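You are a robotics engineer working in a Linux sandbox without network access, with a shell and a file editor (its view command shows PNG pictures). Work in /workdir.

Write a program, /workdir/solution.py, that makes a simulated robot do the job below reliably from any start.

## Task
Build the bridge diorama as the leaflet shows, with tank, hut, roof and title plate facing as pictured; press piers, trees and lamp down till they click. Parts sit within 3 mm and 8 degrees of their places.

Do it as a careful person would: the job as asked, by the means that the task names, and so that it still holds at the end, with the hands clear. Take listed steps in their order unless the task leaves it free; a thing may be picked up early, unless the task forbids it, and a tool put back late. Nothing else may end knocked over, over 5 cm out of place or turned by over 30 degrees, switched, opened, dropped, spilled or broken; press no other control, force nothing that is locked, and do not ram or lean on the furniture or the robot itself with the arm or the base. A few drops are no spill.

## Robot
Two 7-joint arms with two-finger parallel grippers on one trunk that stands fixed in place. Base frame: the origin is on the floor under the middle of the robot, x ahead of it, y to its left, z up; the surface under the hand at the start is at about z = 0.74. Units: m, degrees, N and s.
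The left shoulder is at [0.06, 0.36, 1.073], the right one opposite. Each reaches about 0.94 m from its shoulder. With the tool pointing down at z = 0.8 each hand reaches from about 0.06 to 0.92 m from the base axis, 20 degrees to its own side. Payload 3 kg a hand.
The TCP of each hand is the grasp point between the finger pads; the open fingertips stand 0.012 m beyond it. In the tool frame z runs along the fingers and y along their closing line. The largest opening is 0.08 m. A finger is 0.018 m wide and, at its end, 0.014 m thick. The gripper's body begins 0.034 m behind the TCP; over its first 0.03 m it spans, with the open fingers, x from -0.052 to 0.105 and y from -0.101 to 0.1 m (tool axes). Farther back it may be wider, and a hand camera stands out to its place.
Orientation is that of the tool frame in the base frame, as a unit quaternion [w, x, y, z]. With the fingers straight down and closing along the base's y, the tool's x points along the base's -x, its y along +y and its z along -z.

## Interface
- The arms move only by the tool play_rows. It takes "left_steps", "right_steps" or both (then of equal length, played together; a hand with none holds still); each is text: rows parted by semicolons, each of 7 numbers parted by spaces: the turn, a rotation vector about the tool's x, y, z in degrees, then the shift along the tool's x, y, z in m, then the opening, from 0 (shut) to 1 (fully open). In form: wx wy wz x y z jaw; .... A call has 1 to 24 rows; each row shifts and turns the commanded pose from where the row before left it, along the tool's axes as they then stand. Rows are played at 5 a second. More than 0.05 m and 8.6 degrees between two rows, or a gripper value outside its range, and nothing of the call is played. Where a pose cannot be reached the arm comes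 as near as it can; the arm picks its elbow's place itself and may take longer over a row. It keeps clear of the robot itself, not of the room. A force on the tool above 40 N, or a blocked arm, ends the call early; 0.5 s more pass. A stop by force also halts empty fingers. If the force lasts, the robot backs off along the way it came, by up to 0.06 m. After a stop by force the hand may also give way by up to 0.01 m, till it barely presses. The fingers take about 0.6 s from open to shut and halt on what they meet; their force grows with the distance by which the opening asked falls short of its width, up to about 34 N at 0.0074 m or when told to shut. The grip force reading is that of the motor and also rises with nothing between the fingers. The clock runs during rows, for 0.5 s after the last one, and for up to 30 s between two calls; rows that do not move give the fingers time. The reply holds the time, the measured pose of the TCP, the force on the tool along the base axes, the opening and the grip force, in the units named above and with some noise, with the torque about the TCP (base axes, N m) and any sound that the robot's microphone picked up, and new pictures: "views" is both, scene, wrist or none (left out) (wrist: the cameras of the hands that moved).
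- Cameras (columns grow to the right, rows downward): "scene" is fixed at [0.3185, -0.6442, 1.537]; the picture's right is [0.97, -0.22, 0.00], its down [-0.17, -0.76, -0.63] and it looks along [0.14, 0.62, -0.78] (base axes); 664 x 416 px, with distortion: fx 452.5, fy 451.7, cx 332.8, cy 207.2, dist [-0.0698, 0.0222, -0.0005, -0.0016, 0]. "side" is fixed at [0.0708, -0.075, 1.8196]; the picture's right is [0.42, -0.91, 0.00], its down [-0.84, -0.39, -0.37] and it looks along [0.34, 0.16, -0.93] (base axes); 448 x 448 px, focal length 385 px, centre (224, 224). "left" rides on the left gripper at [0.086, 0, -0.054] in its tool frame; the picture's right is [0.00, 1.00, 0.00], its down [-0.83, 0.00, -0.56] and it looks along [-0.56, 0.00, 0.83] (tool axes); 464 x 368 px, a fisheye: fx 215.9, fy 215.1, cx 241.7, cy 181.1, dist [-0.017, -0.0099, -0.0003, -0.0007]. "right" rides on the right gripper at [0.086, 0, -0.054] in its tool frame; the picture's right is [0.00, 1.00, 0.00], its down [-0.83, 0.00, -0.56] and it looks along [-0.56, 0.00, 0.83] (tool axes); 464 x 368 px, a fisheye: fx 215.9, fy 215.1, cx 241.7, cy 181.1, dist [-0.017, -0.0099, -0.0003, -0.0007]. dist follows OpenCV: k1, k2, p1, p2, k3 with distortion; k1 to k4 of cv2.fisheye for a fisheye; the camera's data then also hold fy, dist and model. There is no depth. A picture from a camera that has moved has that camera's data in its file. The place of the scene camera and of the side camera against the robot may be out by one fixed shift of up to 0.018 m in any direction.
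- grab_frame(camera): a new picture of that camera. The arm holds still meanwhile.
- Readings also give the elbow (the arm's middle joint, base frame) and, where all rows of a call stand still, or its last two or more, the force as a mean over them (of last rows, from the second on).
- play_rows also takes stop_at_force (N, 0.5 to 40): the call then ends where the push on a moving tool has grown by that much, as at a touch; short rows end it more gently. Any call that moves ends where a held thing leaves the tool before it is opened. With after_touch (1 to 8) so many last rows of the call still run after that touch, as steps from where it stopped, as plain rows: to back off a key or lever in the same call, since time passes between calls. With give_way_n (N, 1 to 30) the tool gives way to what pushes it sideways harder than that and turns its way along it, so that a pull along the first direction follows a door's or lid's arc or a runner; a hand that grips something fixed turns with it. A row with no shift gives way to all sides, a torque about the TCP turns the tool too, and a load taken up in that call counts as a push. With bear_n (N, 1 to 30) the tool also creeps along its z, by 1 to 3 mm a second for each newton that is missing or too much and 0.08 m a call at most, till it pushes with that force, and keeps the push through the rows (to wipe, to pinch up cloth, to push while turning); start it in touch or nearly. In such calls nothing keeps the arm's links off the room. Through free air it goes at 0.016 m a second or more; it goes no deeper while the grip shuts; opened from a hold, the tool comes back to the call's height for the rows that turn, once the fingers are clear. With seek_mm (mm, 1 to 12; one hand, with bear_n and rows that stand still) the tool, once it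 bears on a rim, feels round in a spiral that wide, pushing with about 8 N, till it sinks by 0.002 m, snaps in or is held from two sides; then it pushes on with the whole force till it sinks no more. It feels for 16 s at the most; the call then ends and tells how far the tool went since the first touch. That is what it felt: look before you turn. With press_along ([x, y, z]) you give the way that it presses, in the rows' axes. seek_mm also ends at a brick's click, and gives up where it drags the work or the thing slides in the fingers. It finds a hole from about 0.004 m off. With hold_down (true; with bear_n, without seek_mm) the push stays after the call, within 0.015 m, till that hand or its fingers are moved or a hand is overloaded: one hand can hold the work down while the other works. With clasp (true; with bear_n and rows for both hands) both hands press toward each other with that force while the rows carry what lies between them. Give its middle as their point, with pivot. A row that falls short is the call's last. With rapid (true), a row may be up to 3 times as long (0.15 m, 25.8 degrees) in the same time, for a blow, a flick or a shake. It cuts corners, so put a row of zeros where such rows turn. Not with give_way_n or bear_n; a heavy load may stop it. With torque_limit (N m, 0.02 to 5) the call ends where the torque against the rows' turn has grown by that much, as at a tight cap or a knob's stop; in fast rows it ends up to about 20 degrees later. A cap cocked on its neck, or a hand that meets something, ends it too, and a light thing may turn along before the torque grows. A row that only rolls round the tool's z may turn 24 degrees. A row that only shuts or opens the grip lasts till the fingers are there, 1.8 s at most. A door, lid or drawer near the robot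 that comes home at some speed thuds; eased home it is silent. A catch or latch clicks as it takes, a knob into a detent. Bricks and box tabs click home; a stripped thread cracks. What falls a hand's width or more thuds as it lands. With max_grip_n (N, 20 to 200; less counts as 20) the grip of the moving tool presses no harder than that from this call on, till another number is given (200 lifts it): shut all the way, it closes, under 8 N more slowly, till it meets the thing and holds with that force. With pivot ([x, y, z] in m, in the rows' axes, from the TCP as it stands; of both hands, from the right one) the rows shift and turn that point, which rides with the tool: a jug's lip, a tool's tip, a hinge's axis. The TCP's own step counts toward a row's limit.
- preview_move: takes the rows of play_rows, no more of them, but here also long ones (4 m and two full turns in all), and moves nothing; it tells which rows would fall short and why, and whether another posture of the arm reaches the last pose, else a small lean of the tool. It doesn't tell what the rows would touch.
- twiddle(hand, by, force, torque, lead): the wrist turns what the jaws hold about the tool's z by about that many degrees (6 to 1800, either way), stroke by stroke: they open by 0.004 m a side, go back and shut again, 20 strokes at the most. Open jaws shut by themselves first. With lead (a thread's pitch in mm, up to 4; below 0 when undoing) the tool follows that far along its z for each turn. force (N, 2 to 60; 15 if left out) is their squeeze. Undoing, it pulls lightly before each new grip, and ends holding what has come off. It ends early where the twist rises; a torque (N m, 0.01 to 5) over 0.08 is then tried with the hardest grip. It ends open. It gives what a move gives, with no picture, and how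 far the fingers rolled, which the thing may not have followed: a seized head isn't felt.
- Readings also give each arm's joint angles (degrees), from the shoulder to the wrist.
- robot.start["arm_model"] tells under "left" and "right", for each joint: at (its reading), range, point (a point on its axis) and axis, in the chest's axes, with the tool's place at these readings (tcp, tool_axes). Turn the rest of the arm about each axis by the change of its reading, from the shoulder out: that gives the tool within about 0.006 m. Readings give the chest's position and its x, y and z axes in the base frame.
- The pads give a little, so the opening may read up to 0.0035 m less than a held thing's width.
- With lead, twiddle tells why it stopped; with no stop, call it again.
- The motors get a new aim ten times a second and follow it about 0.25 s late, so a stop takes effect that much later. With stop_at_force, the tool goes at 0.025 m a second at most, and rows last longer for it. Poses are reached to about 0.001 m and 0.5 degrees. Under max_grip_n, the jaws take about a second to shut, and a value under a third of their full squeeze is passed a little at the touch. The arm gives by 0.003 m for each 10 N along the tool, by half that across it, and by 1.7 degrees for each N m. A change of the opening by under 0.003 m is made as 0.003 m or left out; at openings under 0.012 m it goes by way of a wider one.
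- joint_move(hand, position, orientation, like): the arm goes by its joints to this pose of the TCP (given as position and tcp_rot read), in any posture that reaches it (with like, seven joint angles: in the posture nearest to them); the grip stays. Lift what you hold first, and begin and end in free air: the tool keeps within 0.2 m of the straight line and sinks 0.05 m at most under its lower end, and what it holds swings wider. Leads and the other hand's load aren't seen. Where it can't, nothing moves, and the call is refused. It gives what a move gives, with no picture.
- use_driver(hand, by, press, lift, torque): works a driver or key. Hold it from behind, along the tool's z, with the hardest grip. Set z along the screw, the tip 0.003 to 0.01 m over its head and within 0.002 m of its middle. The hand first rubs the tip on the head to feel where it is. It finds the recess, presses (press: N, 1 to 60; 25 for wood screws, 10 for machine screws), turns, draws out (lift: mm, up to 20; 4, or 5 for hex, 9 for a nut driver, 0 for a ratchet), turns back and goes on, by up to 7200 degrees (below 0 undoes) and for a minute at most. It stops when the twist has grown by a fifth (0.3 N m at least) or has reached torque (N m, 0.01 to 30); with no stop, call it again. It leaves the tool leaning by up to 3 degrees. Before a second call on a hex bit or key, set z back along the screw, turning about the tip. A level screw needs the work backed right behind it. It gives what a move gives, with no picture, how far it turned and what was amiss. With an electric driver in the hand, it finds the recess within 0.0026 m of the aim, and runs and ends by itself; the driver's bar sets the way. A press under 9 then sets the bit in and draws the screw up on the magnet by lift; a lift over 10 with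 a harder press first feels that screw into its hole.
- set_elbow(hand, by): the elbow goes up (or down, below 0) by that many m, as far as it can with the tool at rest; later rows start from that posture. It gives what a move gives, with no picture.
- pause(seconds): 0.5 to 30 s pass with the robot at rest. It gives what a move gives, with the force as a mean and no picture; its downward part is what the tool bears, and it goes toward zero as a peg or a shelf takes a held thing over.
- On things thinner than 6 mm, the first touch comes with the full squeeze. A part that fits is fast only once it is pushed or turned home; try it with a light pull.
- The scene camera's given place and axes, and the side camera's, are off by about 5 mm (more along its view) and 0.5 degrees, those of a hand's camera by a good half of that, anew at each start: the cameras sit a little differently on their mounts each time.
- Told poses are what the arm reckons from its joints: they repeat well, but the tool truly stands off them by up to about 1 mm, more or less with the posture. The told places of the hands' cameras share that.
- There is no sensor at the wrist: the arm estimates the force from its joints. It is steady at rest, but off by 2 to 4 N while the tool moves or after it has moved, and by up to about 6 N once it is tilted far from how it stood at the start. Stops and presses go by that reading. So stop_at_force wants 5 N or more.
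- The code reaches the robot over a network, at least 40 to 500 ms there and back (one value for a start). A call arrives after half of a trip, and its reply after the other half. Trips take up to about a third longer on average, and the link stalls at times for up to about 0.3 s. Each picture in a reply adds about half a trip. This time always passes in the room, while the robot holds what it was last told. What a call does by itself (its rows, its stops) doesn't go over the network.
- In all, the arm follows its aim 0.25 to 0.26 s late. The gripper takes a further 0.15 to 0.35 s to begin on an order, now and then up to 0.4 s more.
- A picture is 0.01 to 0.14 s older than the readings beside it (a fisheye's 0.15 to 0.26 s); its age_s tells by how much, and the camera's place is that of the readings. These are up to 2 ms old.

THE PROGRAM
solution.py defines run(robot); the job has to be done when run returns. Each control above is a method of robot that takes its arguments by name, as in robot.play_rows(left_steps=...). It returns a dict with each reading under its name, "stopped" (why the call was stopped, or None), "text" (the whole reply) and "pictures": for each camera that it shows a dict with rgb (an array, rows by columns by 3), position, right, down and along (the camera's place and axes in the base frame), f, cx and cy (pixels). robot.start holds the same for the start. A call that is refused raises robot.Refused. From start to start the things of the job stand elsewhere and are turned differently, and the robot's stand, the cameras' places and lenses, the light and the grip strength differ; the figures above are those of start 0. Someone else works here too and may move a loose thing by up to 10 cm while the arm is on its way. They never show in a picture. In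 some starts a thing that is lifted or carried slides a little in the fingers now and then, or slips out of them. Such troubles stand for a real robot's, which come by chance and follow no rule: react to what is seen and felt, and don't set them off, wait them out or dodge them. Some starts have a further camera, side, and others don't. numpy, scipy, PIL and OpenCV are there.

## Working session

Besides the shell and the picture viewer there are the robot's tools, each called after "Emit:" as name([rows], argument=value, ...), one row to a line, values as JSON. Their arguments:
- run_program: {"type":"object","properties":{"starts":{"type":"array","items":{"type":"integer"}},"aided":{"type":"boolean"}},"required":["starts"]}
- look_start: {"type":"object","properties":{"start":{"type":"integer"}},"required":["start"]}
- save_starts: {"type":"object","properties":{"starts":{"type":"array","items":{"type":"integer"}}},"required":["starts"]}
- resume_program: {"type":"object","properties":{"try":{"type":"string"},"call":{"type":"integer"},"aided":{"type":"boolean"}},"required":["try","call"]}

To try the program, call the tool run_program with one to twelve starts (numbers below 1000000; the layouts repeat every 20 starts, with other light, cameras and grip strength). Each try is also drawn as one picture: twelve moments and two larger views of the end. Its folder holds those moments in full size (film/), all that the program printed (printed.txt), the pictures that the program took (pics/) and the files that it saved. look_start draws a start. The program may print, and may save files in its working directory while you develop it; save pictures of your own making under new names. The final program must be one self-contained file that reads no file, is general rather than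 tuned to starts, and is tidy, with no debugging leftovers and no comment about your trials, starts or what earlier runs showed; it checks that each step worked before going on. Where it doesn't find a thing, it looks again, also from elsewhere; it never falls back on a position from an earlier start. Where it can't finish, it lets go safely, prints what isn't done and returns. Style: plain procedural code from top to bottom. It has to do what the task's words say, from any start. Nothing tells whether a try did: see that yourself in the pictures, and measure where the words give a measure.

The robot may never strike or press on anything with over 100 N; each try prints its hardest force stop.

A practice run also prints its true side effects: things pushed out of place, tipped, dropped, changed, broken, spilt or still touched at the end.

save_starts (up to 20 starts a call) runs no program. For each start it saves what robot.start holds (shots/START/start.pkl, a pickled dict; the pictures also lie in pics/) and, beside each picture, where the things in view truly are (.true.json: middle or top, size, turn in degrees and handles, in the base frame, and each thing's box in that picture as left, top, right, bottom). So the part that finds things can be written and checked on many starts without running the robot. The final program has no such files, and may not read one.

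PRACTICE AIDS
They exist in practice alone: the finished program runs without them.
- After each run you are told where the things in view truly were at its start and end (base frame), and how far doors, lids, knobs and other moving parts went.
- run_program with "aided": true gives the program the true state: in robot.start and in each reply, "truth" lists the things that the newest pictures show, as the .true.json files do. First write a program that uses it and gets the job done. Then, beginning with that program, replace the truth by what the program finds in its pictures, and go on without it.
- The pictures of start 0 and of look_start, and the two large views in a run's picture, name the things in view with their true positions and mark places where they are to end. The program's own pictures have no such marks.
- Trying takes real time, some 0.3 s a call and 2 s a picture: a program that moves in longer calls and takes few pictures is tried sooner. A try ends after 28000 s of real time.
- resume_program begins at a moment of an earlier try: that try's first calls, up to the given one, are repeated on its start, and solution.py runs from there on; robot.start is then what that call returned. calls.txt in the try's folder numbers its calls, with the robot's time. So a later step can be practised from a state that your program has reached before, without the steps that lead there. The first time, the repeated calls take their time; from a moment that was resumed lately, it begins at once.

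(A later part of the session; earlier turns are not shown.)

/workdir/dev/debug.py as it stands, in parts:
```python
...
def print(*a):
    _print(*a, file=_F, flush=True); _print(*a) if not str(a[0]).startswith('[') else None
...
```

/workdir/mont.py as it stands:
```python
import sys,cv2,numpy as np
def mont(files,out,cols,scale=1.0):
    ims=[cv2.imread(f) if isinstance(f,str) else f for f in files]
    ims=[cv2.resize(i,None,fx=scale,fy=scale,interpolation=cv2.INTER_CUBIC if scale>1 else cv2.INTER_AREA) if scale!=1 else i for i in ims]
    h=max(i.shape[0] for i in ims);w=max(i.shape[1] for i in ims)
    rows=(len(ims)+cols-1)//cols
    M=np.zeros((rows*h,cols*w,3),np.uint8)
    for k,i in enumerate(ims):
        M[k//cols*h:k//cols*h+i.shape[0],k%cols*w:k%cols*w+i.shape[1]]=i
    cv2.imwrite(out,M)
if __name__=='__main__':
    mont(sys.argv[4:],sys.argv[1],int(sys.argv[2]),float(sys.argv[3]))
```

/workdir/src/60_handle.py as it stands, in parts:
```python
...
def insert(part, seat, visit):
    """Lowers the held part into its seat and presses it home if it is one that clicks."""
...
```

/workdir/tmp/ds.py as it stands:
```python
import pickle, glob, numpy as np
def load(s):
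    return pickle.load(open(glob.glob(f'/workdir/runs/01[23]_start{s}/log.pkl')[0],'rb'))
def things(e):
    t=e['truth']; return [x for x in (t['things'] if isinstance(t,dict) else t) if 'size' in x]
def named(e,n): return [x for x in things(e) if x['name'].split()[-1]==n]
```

```bash
cd /workdir && cat src/60_handle.py src/70_job.py dev/debug.py
```

```text
# ---------------------------------------------------------------- handling

NEAR = 14
MOST_PUSH = 35
# A part that stops higher than this (mm) over its place stands on a rim.
ENTERED = {"pier": 3.2, "tree": 4, "lamp": 4, "tank": 1.6}


def gap(hand):
    return world.reading[hand + "_finger_gap"] / MM


def push(hand):
    return world.reading[hand + "_contact_force"][2]


def nearest_variant(kind, pose, like):
    return min(variants(kind, pose), key=lambda variant: apart(variant, like)[1])


def check_grip(part):
    if gap(part.hand) < 1:
        raise Trouble(f"the {part.kind} is not in the fingers")


def let_go(part, opening):
    hand = part.hand
    part.pose = tool_pose(hand) @ inv(part.grasp.pose)
    set_jaws(hand, opening)
    part.hand = arms[hand].load = None


def pick(part, visit):
    """Finds a part afresh from above it and lifts it; False if it lies too differently for this visit."""
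    hand, grasp = visit.hand, visit.grasp
    travel(hand, *visit.behind)
    set_jaws(hand, grasp.opening)
    views = [snapshot(hand)]
    check_neighbours(part, views[0])
    if not spot_again(part, views):
        part.lost = True
        raise Trouble(f"the {part.kind} is not where it was")
    make_sure(part, views)
    pose = nearest_variant(part.kind, part.pose, visit.pose)
    tool = pose @ grasp.pose
    way_in = -np.outer(WAY[WAY <= STRAIGHT], tool[:3, 2]) * MM
    if len(views) > 1 or max(apart(pose, visit.pose)) > 8 or hand_room(tool, grasp, obstacles(part), way_in) < 0:
        return False
    glide(hand, tool @ shift(z=-STRAIGHT), rest=0)
    if glide(hand, tool, stop_at_force=12):
        raise Trouble(f"the fingers met something beside the {part.kind}")
    set_jaws(hand, 0)
    if not max(1, grasp.width - 5 - 10 * (grasp.cost > 2)) < gap(hand) < grasp.width + 3:
        set_jaws(hand, grasp.opening)
        raise Trouble(f"the fingers did not close on the {part.kind}")
    part.hand, part.grasp, part.rested, part.seat, arms[hand].load = hand, grasp, pose, None, part
    if glide(hand, shift(z=STRAIGHT) @ tool, pose @ inv(visit.pose) @ visit.above[1]):
        raise Trouble(f"the {part.kind} is caught")
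    check_grip(part)
    return True


def look_at_load(part):
    """A picture by which the held part's place in the fingers is measured."""
    view = snapshot(part.hand)
    check_grip(part)
    before = part.grasp.pose
    refine(part, [view], IN_FINGERS, view.tool[:3, :3], reaches=(8, 6, 4, 3, 2, 2))
    part.grasp = Record(**{**vars(part.grasp), "pose": inv(part.pose) @ view.tool})
    distance, angle = apart(before, part.grasp.pose)
    if distance > 4 or angle > 8:
        raise Trouble(f"the {part.kind} has slid in the fingers")
    return view


def withdraw(part, visit):
    """Lets a part go and takes the hand away along its fingers."""
    let_go(part, part.grasp.opening)
    aim = arms[visit.hand].aim
    glide(visit.hand, aim @ shift(z=-STRAIGHT), aim @ shift(z=-HOVER))


def lay(part, visit):
    """Puts the held part down on the table."""
    hand = visit.hand
    travel(hand, *visit.above)
    view = look_at_load(part)
    check_neighbours(part, view)
    tool = visit.pose @ part.grasp.pose
    glide(hand, shift(z=STRAIGHT) @ tool, rest=0)
    glide(hand, shift(z=4) @ tool, rest=0, stop_at_force=10)
    if tool_pose(hand)[2, 3] > tool[2, 3] + 7 * MM:
        raise Trouble(f"something is in the {part.kind}'s way")
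    glide(hand, shift(z=-1) @ tool, step=0.002, stop_at_force=8)
    withdraw(part, visit)
    part.pose = visit.pose


def line_up(part, seat):
    """Holds a part just over its seat, as one picture shows the two."""
    view = look_at_load(part)
    follow_base(view)
    tool = shift(z=NEAR) @ world.base.pose @ seat @ part.grasp.pose
    if glide(part.hand, tool @ inv(view.tool) @ arms[part.hand].aim, stop_at_force=10):
        raise Trouble(f"something is in the {part.kind}'s way")


def height_over(part, seat):
    return (inv(world.base.pose @ seat) @ tool_pose(part.hand) @ inv(part.grasp.pose))[2, 3] / MM


def press(hand, unloaded):
    """Presses down harder and harder until there is a click; tells whether there was."""
    for _ in range(9):
        if "snap" in world.heard or push(hand) - unloaded > MOST_PUSH - 2:
            break
        glide(hand, shift(z=-min(2.5, (MOST_PUSH - push(hand) + unloaded) / 2.6)) @ arms[hand].aim, rest=2)
    return "snap" in world.heard


def insert(part, seat, visit):
    """Lowers the held part into its seat and presses it home if it is one that clicks."""
    hand = visit.hand
    travel(hand, *visit.above)
    seat = nearest_variant(part.kind, seat, inv(world.base.pose) @ visit.pose)
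    line_up(part, seat)
    for attempt in range(3):
        line_up(part, seat)
        world.heard, unloaded, over = "", push(hand), arms[hand].aim
        glide(hand, shift(z=-NEAR - 3) @ over, step=0.002, stop_at_force=8)
        if height_over(part, seat) > ENTERED.get(part.kind, 1.8) and attempt:
            play(hand, [np.zeros(6)] * 2, bear_n=10, seek_mm=3, press_along=(-over[2, :3]).tolist())
        if height_over(part, seat) < ENTERED.get(part.kind, 1.8):
            break
        glide(hand, shift(z=NEAR - height_over(part, seat)) @ arms[hand].aim)
    else:
        raise Trouble(f"the {part.kind} does not go into its place")
    part.clicked = part.kind in CLICKING and press(hand, unloaded)
    if push(hand) - unloaded > 6:
        glide(hand, shift(z=(push(hand) - unloaded - 4) / 2.6) @ arms[hand].aim)
    withdraw(part, visit)
    part.seat, part.pose = seat, world.base.pose @ seat


def sits_right(part, seat, views):
    """Measures how a part sits on the base, and tells whether that is at its seat."""
    met = refine(part, views, ANY_WAY)
    part.seat = inv(world.base.pose) @ part.pose
    distance, angle = apart(nearest_variant(part.kind, seat, part.seat), part.seat)
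    return met > 0.15 and distance < 2.2 and angle < 5


def recover():
    """Brings the working hand up into free air, and notes a part that it has lost."""
    for hand in HANDS:
        arm = arms[hand]
        if arm.load and gap(hand) < 1:
            arm.load.lost = True
            let_go(arm.load, arm.load.grasp.opening)
        if not arm.parked and arm.aim[2, 3] < TABLE + 0.11:
            back = shift(z=STRAIGHT) @ arm.aim if arm.load else arm.aim @ shift(z=-STRAIGHT)
            glide(hand, back, shift(z=HOVER - STRAIGHT) @ back)

# ---------------------------------------------------------------- the job

def choose(kind, goal):
    """The nearest loose part of a kind; one that has not been seen yet is looked for again."""
    loose = [thing for thing in world.things if thing.kind == kind and thing.seat is None]
    loose = loose or [thing for thing in [find(kind, sweep(), None, None, True)] if thing]
    return min(loose, key=lambda thing: np.linalg.norm(middle_of(thing) - goal[:3, 3]), default=None)


def fit_part(part, seat):
    """Moves a part, in as many moves as it takes, until it sits at its seat; tells whether it does."""
    for _ in range(14):
        try:
            if part.lost:
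                hunt(part)
            pick_up, put, final = plan_move(part, world.base.pose @ seat)
            if not part.hand and not pick(part, pick_up):
                continue
            if not final:
                lay(part, put)
                continue
            insert(part, seat, put)
            view = snapshot(put.hand)
            follow_base(view)
            if sits_right(part, seat, [view]) and (part.clicked or part.kind not in CLICKING):
                return True
            raise Trouble(f"the {part.kind} does not sit right")
        except Trouble as trouble:
            print(f"Trying again: {trouble}.")
            recover()
    return False


def build():
    """Goes through the leaflet's steps; returns what is left undone."""
    survey()
    for number, (kind, *place) in enumerate(STEPS):
        seat = shift(*place)
        part = choose(kind, world.base.pose @ seat)
        if not part or not fit_part(part, seat):
            return [kind for kind, *_ in STEPS[number:]]
    return []


def run(robot):
    set_up(robot)
    try:
        undone = build()
    except Trouble as trouble:
        print(f"Stopped: {trouble}.")
        undone = [kind for kind, *_ in STEPS]
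    for hand in HANDS:
        park(hand)
    print("Not done: " + ", ".join(undone) if undone else "The diorama is built.")

# ================================================================ DEBUG (development only)
import pickle as _pk, time as _tm, traceback as _tb, copy as _cp
np.set_printoptions(precision=1, suppress=True, linewidth=200)
_D = Record(n=0, truth=[], log=[], depth=0, calls=0)
def _kind(x):
    n = x['name'].split()[-1]; n = {'model': 'tank'}.get(n, n)
    if x['name'] == 'diorama leaflet': return 'leaflet'
    return n if n in SHAPES and n != 'leaflet' else None
def _err(t):
    c = [x for x in _D.truth if _kind(x) == t.kind]
    if not c: return '(no truth)'
    m = middle_of(t); x = min(c, key=lambda x: np.linalg.norm(np.array(x['centre']) - m))
    tilt = math.degrees(math.acos(np.clip(t.pose[2, 2], -1, 1)))
    yaw = math.degrees(math.atan2(t.pose[1, 0], t.pose[0, 0])); n = 360 / SYMMETRY.get(t.kind, 1)
    dy = f"yaw {(yaw - x['yaw'] + n / 2) % n - n / 2:.1f}" if tilt < 45 and n > 40 else ''
    return f"est-true {(m - x['centre']) / MM} {dy} tilt {tilt:.1f}/{x['tilt']}"
def _seat(t):
    c = [x for x in _D.truth if _kind(x) == t.kind]; b = [x for x in _D.truth if _kind(x) == 'base']
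    if not c or not b: return ''
    x = min(c, key=lambda x: np.linalg.norm(np.array(x['centre']) - middle_of(t))); b = b[0]
    p = apply(inv(on_table(*b['centre'][:2], b['yaw'])), x['centre']) / MM
    return f"TRUE on base {p[:2]} foot {(x['foot_top_z'][0] - TABLE) / MM:.1f} mid {p[2]:.1f} yaw {(x['yaw'] - b['yaw'] + 180) % 360 - 180:.1f} tilt {x['tilt']}"
_F = open('log.txt', 'w')
_print = print
def print(*a):
    _print(*a, file=_F, flush=True); _print(*a) if not str(a[0]).startswith('[') else None
def _say(*a): print(f"[{_D.calls} {world.reading['time']:.0f}s p{_D.n}]", *a)
class _Spy:
    def __init__(s, r): s.r = r; s.start = r.start; s.Refused = r.Refused
    def __getattr__(s, name):
        def call(**k):
            _D.calls += 1
            try: r = getattr(s.r, name)(**k)
            except s.Refused as e: _say('  REFUSED', name, e); raise
            if name == 'grab_frame':
                t = r.get('truth', []); _D.truth = t['things'] if isinstance(t, dict) else t; _D.n += 1
                p = dict(r['pictures'][k['camera']]); p['rgb'] = cv2.imencode('.png', p['rgb'])[1]
                _D.log.append(dict(hand=k['camera'], pic=p, truth=_D.truth, call=_D.calls, stack=[f.name for f in _tb.extract_stack()][-7:-2],
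                                   reading={a: b for a, b in world.reading.items() if a not in ('pictures', 'text', 'truth', 'arm_model')},
                                   things=[_cp.deepcopy(vars(t)) for t in world.things]))
            if (r.get('stopped') and 'as much as was asked' not in r['stopped']) or r.get('heard', 'snap') != 'snap': _say('  ', name, 'stopped:', r.get('stopped'), 'heard:', r.get('heard'))
            if 'seek_mm' in k: _say('  SEEK', r['text'].split('chest axes')[-1][-260:].replace('\n', ' '))
            return r
        return call
def _wrap(name, after):
    f = globals()[name]
    def g(*a, **k):
        t = _tm.process_time(); r = f(*a, **k); after(r, _tm.process_time() - t, *a, **k); return r
    globals()[name] = g
def _vis(v): return f"{v.hand[0]} {v.cost:.1f}" + (f" w{v.grasp.width} tilt{math.degrees(math.acos(min(1, -(v.pose @ v.grasp.pose)[2, 2]))):.0f} at {v.pose[:2, 3] / MM}" if hasattr(v, 'pose') else ' held')
def _sv(r, t):
    _say(f'survey cpu {t:.0f}', [x.kind for x in world.things], {h: ((inv(arms[h].told_mount) @ arms[h].mount)[:3, 3] / MM) for h in HANDS})
_wrap('survey', _sv)
_wrap('plan_move', lambda r, t, p, g: _say(f'PLAN {p.kind} cpu {t:.1f}:', _vis(r[0]), '>', _vis(r[1]), 'final' if r[2] else 'relay'))
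_wrap('spot_again', lambda r, t, p, v, odd=False: _say(f'  spot {p.kind} {r} cpu {t:.1f}', _err(p)))
_wrap('settle_facing', lambda r, t, p, v: _say(f'  facing {r}', _err(p)))
_wrap('pick', lambda r, t, p, v: _say(f'  pick {r} gap {gap(v.hand):.1f}'))
_wrap('look_at_load', lambda v, t, p: _say(f'  load gap {v.gap:.1f} at {p.grasp.pose[:3, 3] / MM}', _err(p)))
_wrap('follow_base', lambda r, t, v: _say('    base', _err(world.base), f'z {(world.base.pose[2, 3] - TABLE) / MM:.1f}'))
_wrap('height_over', lambda r, t, p, s: _say(f'    height {r:.1f} F', np.array(world.reading[p.hand + '_contact_force'])))
_wrap('press', lambda r, t, h, u: _say(f'    press {r} F {push(h) - u:.1f} (unloaded {u})'))
_wrap('sits_right', lambda r, t, p, s, v: _say(f'  SITS {p.kind} {r} seat {p.seat[:3, 3] / MM} agree {agreement(p, v):.2f}', _err(p), _seat(p)))
_wrap('hunt', lambda r, t, p: _say(f'  hunted {p.kind}', _err(p)))
_run = run
def run(robot):
    try: _run(_Spy(robot))
    except Exception: print(_tb.format_exc())
    _say('END cpu', round(_tm.process_time()))
    _pk.dump(dict(log=_D.log, start={k: v for k, v in robot.start.items() if k != 'pictures'}, pics=robot.start['pictures'],
                  arms={h: dict(mount=arms[h].mount, white=getattr(arms[h], 'white', None)) for h in HANDS},
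                  world={k: getattr(world, k, None) for k in ('front', 'back', 'left', 'right', 'clutter')}), open('dbg.pkl', 'wb'))
```

```bash
cd /workdir; cat dev/rep.py dev/off.py; ls tmp | head -100; ls runs
```

```text
# replay harness for debug runs
exec(open('/workdir/dev/off.py').read())
def open_run(name):
    d=pickle.load(open(f'/workdir/runs/{name}/dbg.pkl','rb')); set_up(Record(start=dict(d['start'],pictures=d['pics'])))
    for h in HANDS: arms[h].mount=d['arms'][h]['mount']; arms[h].white=d['arms'][h]['white']
    for k,v in d['world'].items(): setattr(world,k,v)
    return d['log']
def enter(e):
    world.reading=e['reading']; p=dict(e['pic']); p['rgb']=cv2.imdecode(p['rgb'],1)
    v=make_view(e['hand'],p); v.e=e; import copy
    world.things=[Record(**copy.deepcopy(t)) for t in e['things']]
    for h in HANDS: arms[h].load=None
    for t in world.things:
        if t.hand: t.pose=v.tool@inv(t.grasp.pose); arms[t.hand].load=t
    if len(world.things)>1: world.base,world.leaflet=world.things[:2]
    return v
def truth_of(e,t):
    c=[x for x in e['truth'] if kind_of(x)==t.kind]
    return min(c,key=lambda x:np.linalg.norm(np.array(x['centre'])-middle_of(t))) if c else None
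def caller(e): return '/'.join(x for x in e['stack'] if x not in('g','snapshot','call'))
# offline harness: exec sources, load dataset views
import sys,glob; sys.path[:0]=['/workdir','/workdir/tmp','/workdir/dev']
for f in sorted(glob.glob('/workdir/src/*.py')): exec(compile(open(f).read(),f,'exec'))
from ds import load,things as tthings,named
from mont import mont
import pickle,time
np.set_printoptions(precision=2,suppress=True,linewidth=200)
KIND={'diorama base':'base','bridge pier':'pier','bridge deck':'deck','bridge truss':'truss','forest green model':'tank','title plate':'plate','model tree':'tree'}
def kind_of(x):
    n=x['name'].split()[-1]; n={'model':'tank'}.get(n,n)
    if x['name']=='diorama leaflet': return 'leaflet'
    return n if n in SHAPES and n!='leaflet' else None
def true_thing(x):
    k=kind_of(x); c=np.array(x['centre'])
    if x['tilt']>45:
        T=frame(c)@turn('z',x['yaw']+180)@turn('y',x['tilt'])@frame(-SHAPES[k].middle)
        if k=='pier': T[2,3]=TABLE+.010
        if k=='tree': T[2,3]=TABLE+.013
    else: T=on_table(c[0],c[1],x['yaw'])
    return Record(kind=k,name=k,pose=T,hand=None,truth=x)
def true_things(e): return [true_thing(x) for x in tthings(e) if kind_of(x) in SHAPES]
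def open_start(s):
    d=load(s); set_up(Record(start=dict(d['start'],pictures=d['pics']))); vs=[]
    for e in d['log']:
        world.reading=e['reading']; v=make_view(e['hand'],e['pic']); v.tag=e['tag']; v.e=e; vs.append(v)
    return vs
def crop(v,tgt,half,n=400):
    p=camera(v)[:3,3]; d=np.array(tgt)-p; L=np.linalg.norm(d); d/=L
    r=unit(np.cross(d,camera(v)[:3,1]*-1)); u=np.cross(d,r)
    g=(np.arange(n)-n/2+.5)/(n/2)*half
    uv=project(v,np.array(tgt)+g[None,:,None]*r+g[:,None,None]*u).astype(np.float32)
    im=cv2.remap(v.rgb[...,::-1].copy(),uv,None,cv2.INTER_CUBIC)
    im=np.clip(255*(im.clip(0)/255)**.7,0,255).astype(np.uint8)
    def to(P):
        Q=P-p; return np.c_[Q@r,Q@u]/(Q@d)[:,None]*L/half*n/2+n/2-.5
    return im,to
def dots(im,xy,col=(255,0,255),s=2):
    for x,y in np.round(xy).astype(int):
        if 0<=x<im.shape[1] and 0<=y<im.shape[0]: im[y:y+s,x:x+s]=col
GRID=np.stack(np.meshgrid(np.arange(464.),np.arange(368.)),-1)
def whiten(vs):
    for h in HANDS:
        px=[]
        for v in vs:
            if v.hand==h and v.tag=='survey':
                uv=GRID[::4,::4].reshape(-1,2); P=on_level(v,rays(v,uv)); ok=usable(v,uv)&(P[:,0]>.42)&(P[:,0]<.7)&(abs(P[:,1])<.55)
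                px.append(v.rgb[::4,::4].reshape(-1,3)[ok])
        px=np.concatenate(px); arms[h].white=np.median(px,0)
        for _ in range(2):
            t=tones(Record(hand=h),px); arms[h].white=px[(np.hypot(t[0],t[1])<.015)&(t[2]>-.4)].mean(0)
def set_world(e):
    world.things=true_things(e)
    for i,t in enumerate(world.things): t.name=t.kind+str(i)
    return world.things
def show(v,t,half=None,n=400):
    sh=SHAPES[t.kind]; im,to=crop(v,apply(t.pose,sh.middle),half or sh.radius*1.1,n)
    P,sl,off,w=edge_misfit(v,t,2)
    if len(P): dots(im,to(P[w>.3]),(255,0,255)); dots(im,to(P[w<=.3]),(0,255,255))
    return im
a.png
a.txt
b.png
b.txt
base0.pkl
base1.pkl
c.png
calR.pkl
cal_0.pkl
cal_10.pkl
d.png
dry.py
ds.py
e1.pkl
e2.pkl
k.py
leaf.py
lg.sh
mbase.py
mbase2.py
mcal.py
mcal2.py
mparts.py
mparts2.py
o.png
o1.txt
o2.txt
p21a.txt
p21b.txt
t1.py
t10.py
t11.py
t12.py
t13.py
t14.py
t15.py
t16.py
t17.py
t18.py
t19.py
t2.py
t20.py
t21.py
t22.py
t23.py
t24.py
t2b.py
t3.py
t30.py
t31.py
t32.py
t33.py
t34.py
t35.py
t36.py
t37.py
t4.py
t5.py
t6.py
t7.py
t8.py
t9.py
v.py
v2.py
world0.pkl
world1.pkl
world10.pkl
world11.pkl
world12.pkl
world13.pkl
world14.pkl
world15.pkl
world16.pkl
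world17.pkl
world18.pkl
world19.pkl
world2.pkl
world3.pkl
world4.pkl
world5.pkl
world6.pkl
world7.pkl
world8.pkl
world9.pkl
002_start1
003_start0
004_start0
005_start0
006_start0
007_start0
008_start0
009_start0
010_start0
012_start0
012_start1
012_start2
012_start3
012_start4
012_start5
012_start6
012_start7
012_start8
012_start9
013_start10
013_start11
013_start12
013_start13
013_start14
013_start15
013_start16
013_start17
013_start18
013_start19
014_start0
014_start1
015_start0
015_start10
015_start2
015_start3
015_start4
015_start5
015_start6
015_start7
015_start8
015_start9
```

View /workdir/start0/pics/000_scene.png

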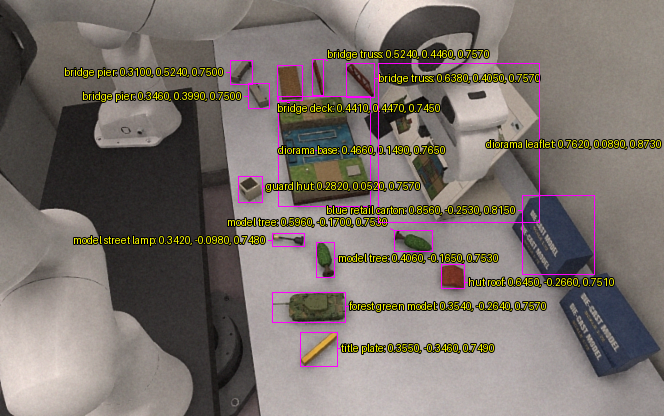

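```bash
cd /workdir && cat tmp/leaf.py tmp/ds.py; ls -la tmp/*.png runs/003_start0 runs/002_start1 | head -60
```

```text
import sys; sys.path.insert(0,'dev'); sys.path.insert(0,'.')
from lib0 import *
from mont import mont
sh=pickle.load(open('runs/003_start0/shots.pkl','rb'))
up=np.array([0.5,0,math.cos(math.radians(30))])
def rect(c,y0,s0,w,h,res=0.0002):
    ys=y0+w/2-np.arange(int(w/res))*res; ss=s0+h/2-np.arange(int(h/res))*res
    P=np.array([0.6655,0,0.74])+ys[None,:,None]*np.array([0,1,0])+ss[:,None,None]*up
    uv=project(c,P).astype(np.float32)
    im=cv2.remap(c['rgb'][...,::-1],uv[...,0],uv[...,1],cv2.INTER_LANCZOS4)
    return np.clip(255*(im/255.)**0.75,0,255).astype(np.uint8)
ims=[]
for i,(y,s) in ((3,(0.235,0.22)),(2,(0.14,0.22)),(1,(0.035,0.22)),(0,(-0.07,0.22)),(4,(0.235,0.135)),(5,(0.14,0.135)),(6,(0.035,0.135)),(7,(-0.07,0.135)),(9,(0.19,0.05)),(8,(-0.02,0.05))):
    ims.append(rect(sh[i]['cam'],y,s,0.15,0.12))
mont(ims[:4],'tmp/a.png',2);mont(ims[4:8],'tmp/b.png',2);mont(ims[8:],'tmp/c.png',2,1.3)
mont([s['cam']['rgb'][...,::-1] for s in sh[9:]],'tmp/d.png',2,2)
import pickle, glob, numpy as np
def load(s):
    return pickle.load(open(glob.glob(f'/workdir/runs/01[23]_start{s}/log.pkl')[0],'rb'))
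def things(e):
    t=e['truth']; return [x for x in (t['things'] if isinstance(t,dict) else t) if 'size' in x]
def named(e,n): return [x for x in things(e) if x['name'].split()[-1]==n]
-rw-r--r-- 1 agent agent  209087 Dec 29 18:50 tmp/a.png
-rw-r--r-- 1 agent agent   60705 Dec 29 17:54 tmp/b.png
-rw-r--r-- 1 agent agent 2587939 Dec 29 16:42 tmp/c.png
-rw-r--r-- 1 agent agent 3339478 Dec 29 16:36 tmp/d.png
-rw-r--r-- 1 agent agent 1124147 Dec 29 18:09 tmp/o.png

runs/002_start1:
total 12
drwxr-xr-x  3 agent agent 4096 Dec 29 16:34 .
drwxr-xr-x 43 agent agent 4096 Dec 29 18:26 ..
drwxr-xr-x  2 agent agent 4096 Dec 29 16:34 pics

runs/003_start0:
total 7892
drwxr-xr-x  4 agent agent    4096 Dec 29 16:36 .
drwxr-xr-x 43 agent agent    4096 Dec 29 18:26 ..
-rw-r--r--  1 agent agent     784 Jan  1  1970 calls.txt
drwxr-xr-x  2 agent agent    4096 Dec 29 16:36 film
-rw-r--r--  1 agent agent 1289549 Jan  1  1970 film.png
drwxr-xr-x  2 agent agent    4096 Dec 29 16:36 pics
-rw-r--r--  1 agent agent    6136 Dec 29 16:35 printed.txt
-rw-r--r--  1 agent agent 6750764 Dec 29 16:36 shots.pkl
-rw-r--r--  1 agent agent    4727 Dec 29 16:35 solution.py
```

```bash
cd /workdir && python3 tmp/leaf.py && echo ok
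```

```text
ok
```

View /workdir/tmp/c.png

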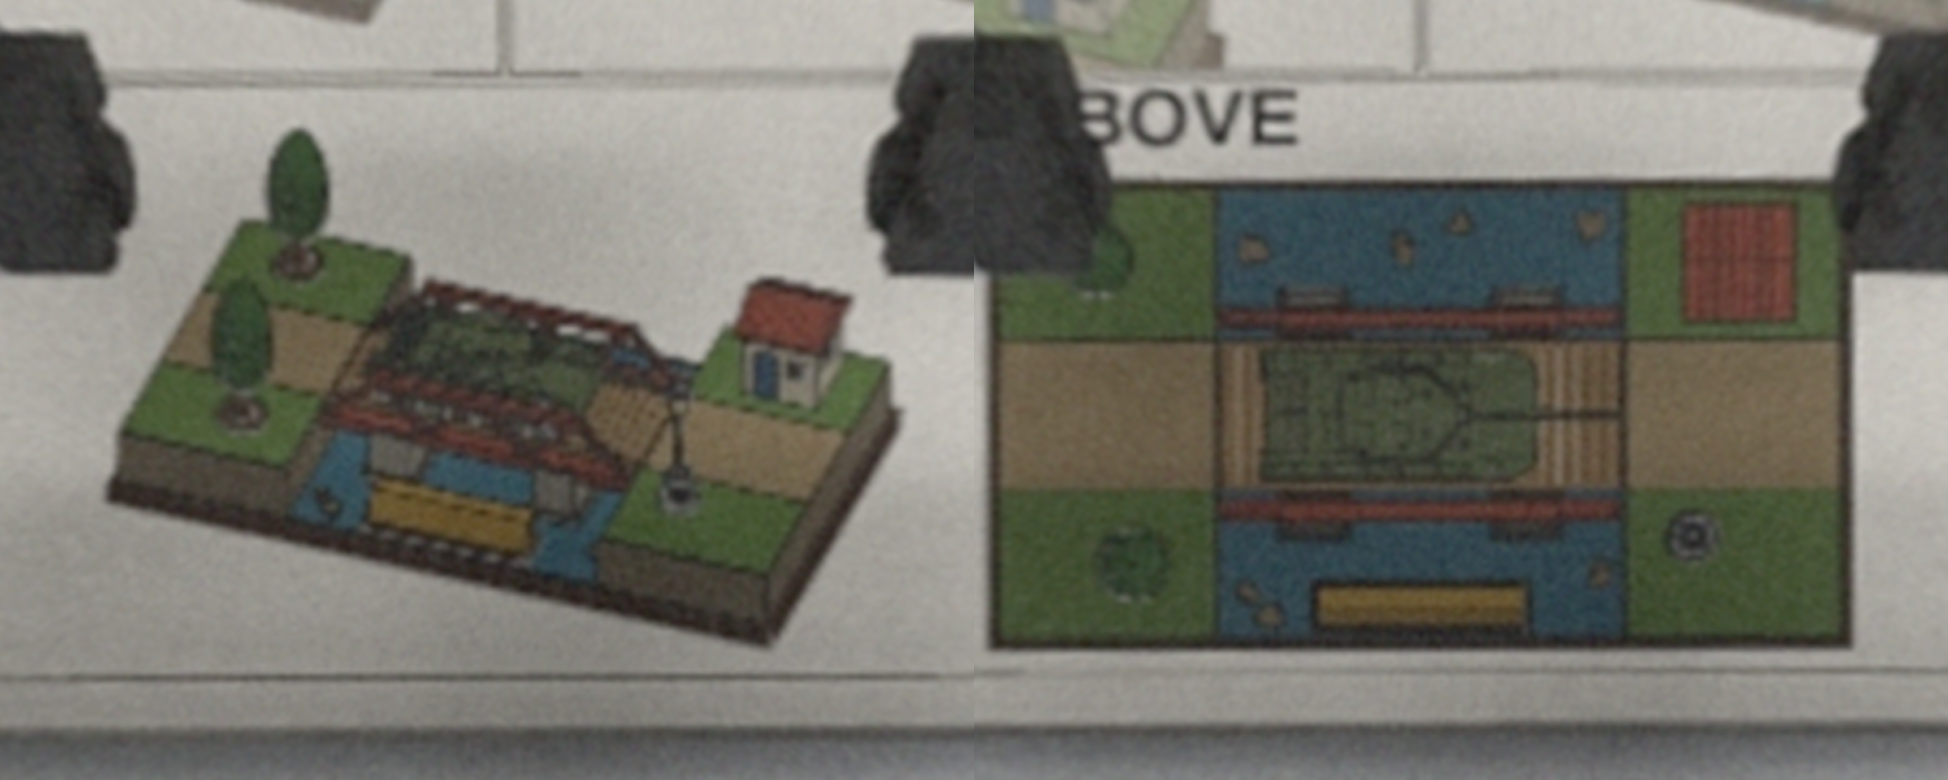

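View /workdir/tmp/a.png

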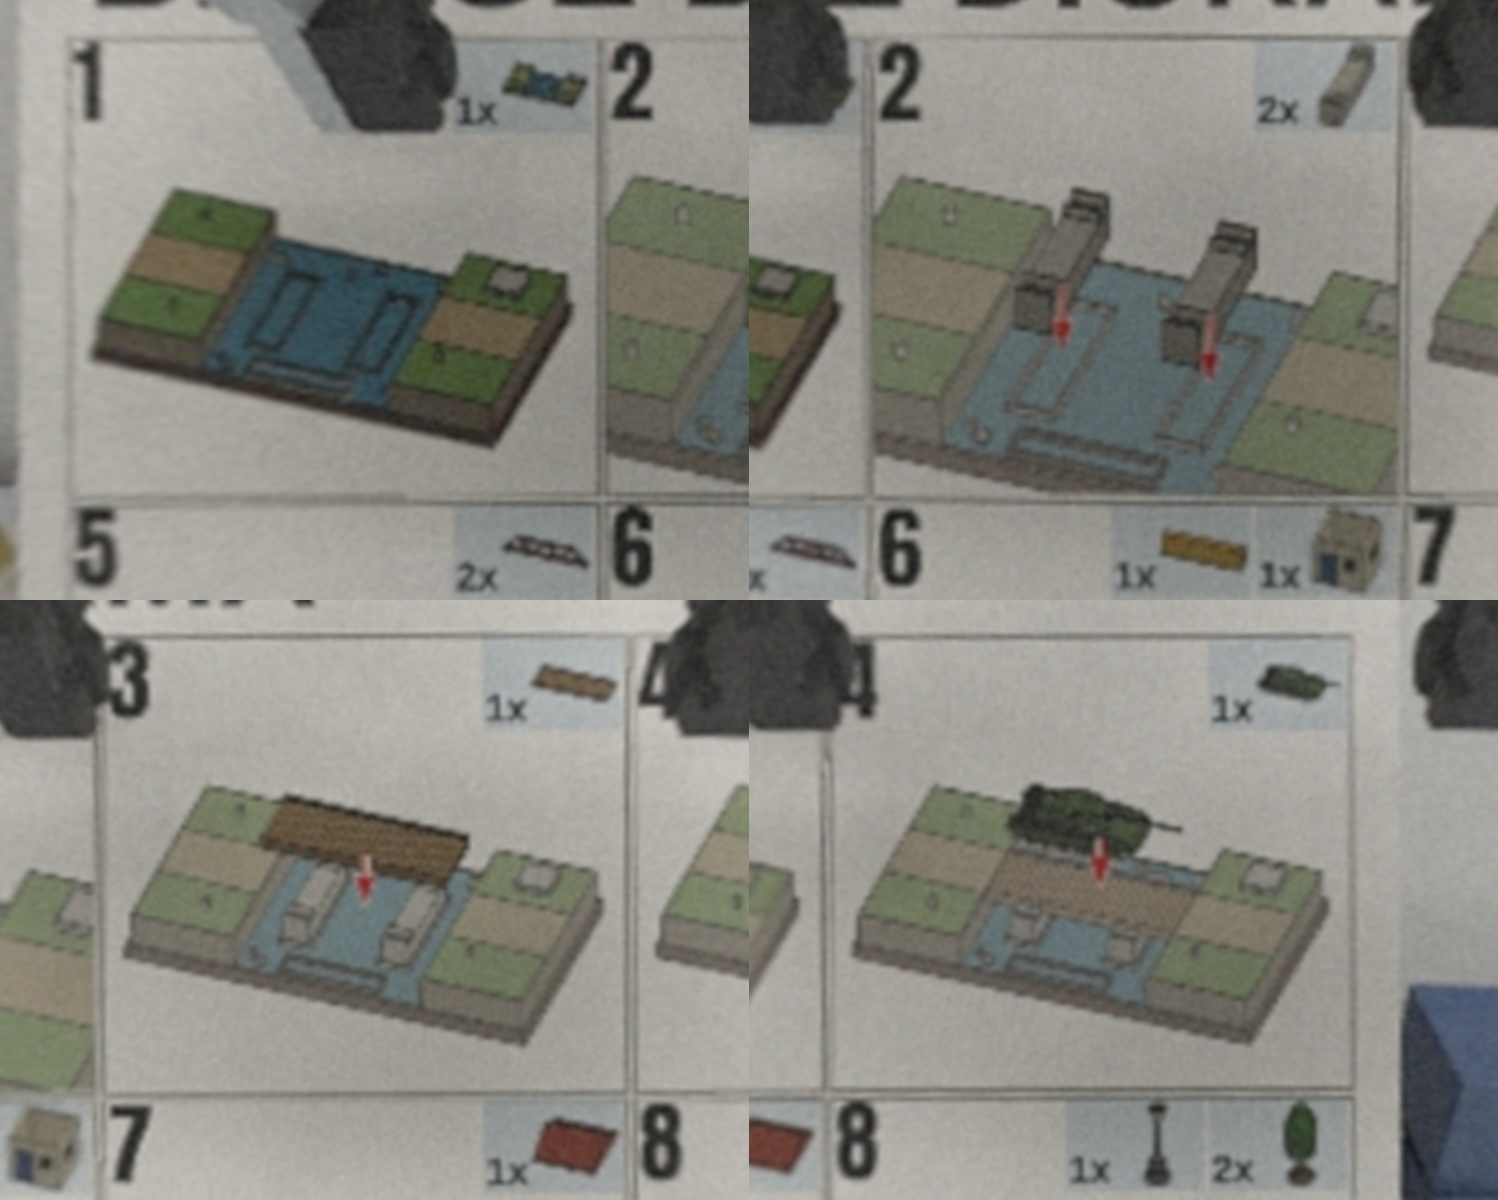

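```bash
cd /workdir
cat tmp/t20.py tmp/t21.py tmp/t22.py; python3 - <<'EOF'
import json,glob
for s in range(20):
    f=glob.glob(f'/workdir/shots/{s}/pics/*scene*.true.json')
    d=json.load(open(f[0])); t=d['things'] if isinstance(d,dict) else d
    print(s,[ (x['name'].split()[-1],x.get('foot_top_z')) for x in t if x['name'] in('diorama base','diorama leaflet')], sorted({x['name'] for x in t if x['name'].split()[-1] not in 'base leaflet pier deck truss model plate hut roof tree lamp'.split()}))
EOF
```

```text
# offline: survey search + clutter + plan every step
exec(open('/workdir/dev/off.py').read())
import os
CAL={**pickle.load(open('/workdir/tmp/cal_0.pkl','rb')),**pickle.load(open('/workdir/tmp/cal_10.pkl','rb'))}
def surveyed(s):
    vs=open_start(s); sv=[v for v in vs if v.tag=='survey']; balance_white(sv); measure_table(sv)
    for h in HANDS: arms[h].mount=CAL[s][h]
    views=sv+[v for v in vs if v.tag=='base']; f=f'/workdir/tmp/world{s}.pkl'
    if os.path.exists(f): world.things=pickle.load(open(f,'rb'))
    else:
        b=find('base',sv); find('leaflet',sv,middle_of(b),.55)
        for k in sorted((kind for kind, *_ in STEPS), key=list(LOOKS).index):
            if not find(k,views): print(s,'missing',k)
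        pickle.dump(world.things,open(f,'wb'))
    world.base,world.leaflet=world.things[:2]; map_clutter(views); return vs
if __name__=='__main__':
  ims=[]
  for s in map(int,sys.argv[2:]):
    surveyed(s); im=np.zeros((190,340,3),np.uint8)
    def put(P,c):
        for p in P[np.argsort(P[:,2])]:
            u,v=int((.85-p[1])*200),int((1.1-p[0])*200); cv2.rectangle(im,(u,v),(u+1,v+1),c(p[2]-TABLE),-1)
    put(world.clutter,lambda z:(0,int(z*1600),255))
    for t in world.things: put(apply(t.pose,SHAPES[t.kind].skin[::3]),lambda z:(255,min(255,int(z*1600)),0))
    cv2.putText(im,str(s),(2,12),0,.5,(255,255,255)); ims.append(im)
  mont(ims,f'/workdir/tmp/{sys.argv[1]}.png',4,1)
__name__='x'; exec(open('/workdir/tmp/t20.py').read())
for s in map(int,sys.argv[1:]):
    surveyed(s); out=[str(s)]; t0=time.process_time()
    for kind,*at in STEPS:
        goal=world.base.pose@shift(*at)
        part=min([t for t in world.things if t.kind==kind and t.seat is None],key=lambda t:np.linalg.norm(middle_of(t)-goal[:3,3])); o=''
        for _ in range(4):
            try: a,b,final=plan_move(part,goal)
            except Trouble as e: o+=' !!!FAIL'; break
            tilt=math.degrees(math.acos(-(b.pose@b.grasp.pose)[2,2]))
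            o+=f' {a.hand[0]}{a.cost:.1f}>{b.cost:.1f}t{tilt:.0f}'; part.pose=b.pose
            for v,post in((a,a.behind),(a,a.above),(b,b.above),(b,b.behind)):
                arms[a.hand].q=PARKED.copy(); 
                if route(a.hand,post[0]) is None: o+='!noroute'
            if final: break
        part.pose=goal; part.seat=shift(*at); out.append(kind+o)
    print(' | '.join(out),f'{time.process_time()-t0:.0f}s',flush=True)
__name__='x'; exec(open('/workdir/tmp/t20.py').read())
for arg in sys.argv[1:]:
  s,kind=arg.split(':'); surveyed(int(s))
  for k,*at in STEPS:
    goal=world.base.pose@shift(*at)
    part=min([t for t in world.things if t.kind==k and t.seat is None],key=lambda t:np.linalg.norm(middle_of(t)-goal[:3,3]))
    if k==kind: break
    part.pose=goal; part.seat=shift(*at)
  holds=list(product(HANDS,GRASPS[kind])); P=visits(part,variants(kind,part.pose),holds); F=visits(part,variants(kind,goal),[h for h in holds if h[1].final])
  print(arg,middle_of(part),'goal',goal[:3,3],'picks',len(P),'finals',len(F))
  for name,pose in(('pick',part.pose),('goal',goal)):
    if len(P if name=='pick' else F): continue
    pts=obstacles(part); tree=cKDTree(pts)
    for gi,g in enumerate(GRASPS[kind]):
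        for vi,V in enumerate(variants(kind,pose)[:2]):
            T=V@g.pose
            if table_room(T,g)<.004: continue
            o=f'  {name} g{gi} v{vi} z{T[:3,2]} x{T[:3,0]} room {hand_room(T,g,pts,np.outer(WAY,-T[:3,2])*MM)*1000:.1f} {hand_room(T,g,pts,np.outer(WAY,(0,0,1))*MM)*1000:.1f}'
            for h in HANDS:
                q,c=postures(h,[T]); qb,cb=inverse(h,(T@shift(z=-HOVER))[None],q,14,.03); qa,ca=inverse(h,(shift(z=HOVER)@T)[None],q,14,.03)
                if np.isfinite(c[0]): o+=f' | {h[0]} {c[0]:.1f} {cb[0]:.1f} {ca[0]:.1f} arm {arm_clearance(h,q,tree)[0]*1000:.0f}'
            if '|' in o: print(o)
0 [('base', [0.74, 0.791]), ('leaflet', [0.74, 1.005])] ['blue retail carton', 'yellow flock jar']
1 [('base', [0.74, 0.791]), ('leaflet', [0.74, 1.005])] []
2 [('base', [0.74, 0.791]), ('leaflet', [0.74, 1.005])] []
3 [('base', [0.74, 0.791]), ('leaflet', [0.74, 1.005])] ['blue retail carton']
4 [('base', [0.74, 0.791]), ('leaflet', [0.74, 1.005])] ['brown flock jar', 'yellow flock jar']
5 [('base', [0.74, 0.791])] []
6 [('base', [0.74, 0.791]), ('leaflet', [0.74, 1.005])] ['blue retail carton', 'yellow flock jar']
7 [('base', [0.74, 0.791]), ('leaflet', [0.74, 1.005])] ['blue retail carton', 'yellow flock jar']
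8 [('base', [0.74, 0.791]), ('leaflet', [0.74, 1.005])] ['brown flock jar', 'yellow flock jar']
9 [('base', [0.74, 0.791]), ('leaflet', [0.74, 1.005])] ['blue retail carton']
10 [('base', [0.74, 0.791]), ('leaflet', [0.74, 1.005])] ['blue retail carton']
11 [('base', [0.74, 0.791]), ('leaflet', [0.74, 1.005])] ['blue retail carton', 'yellow flock jar']
12 [('base', [0.74, 0.791]), ('leaflet', [0.74, 1.005])] ['blue retail carton', 'yellow flock jar']
13 [('base', [0.74, 0.791]), ('leaflet', [0.74, 1.005])] ['blue retail carton']
14 [('base', [0.74, 0.791]), ('leaflet', [0.74, 1.005])] ['brown flock jar', 'yellow flock jar']
15 [('base', [0.74, 0.791]), ('leaflet', [0.74, 1.005])] []
16 [('base', [0.74, 0.791]), ('leaflet', [0.74, 1.005])] ['blue retail carton']
17 [('base', [0.74, 0.791]), ('leaflet', [0.74, 1.005])] ['blue retail carton']
18 [('base', [0.74, 0.791]), ('leaflet', [0.74, 1.005])] []
19 [('base', [0.74, 0.791]), ('leaflet', [0.74, 1.005])] []
```

```bash
cd /workdir && python3 - <<'EOF'
import cv2,sys
sys.path.insert(0,'.')
from mont import mont
import glob
ims=[cv2.imread(glob.glob(f'shots/{s}/pics/*scene.png')[0]) for s in (5,11)]
mont(ims,'tmp/a.png',2,1.4)
EOF
```

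```text
(no output)
```

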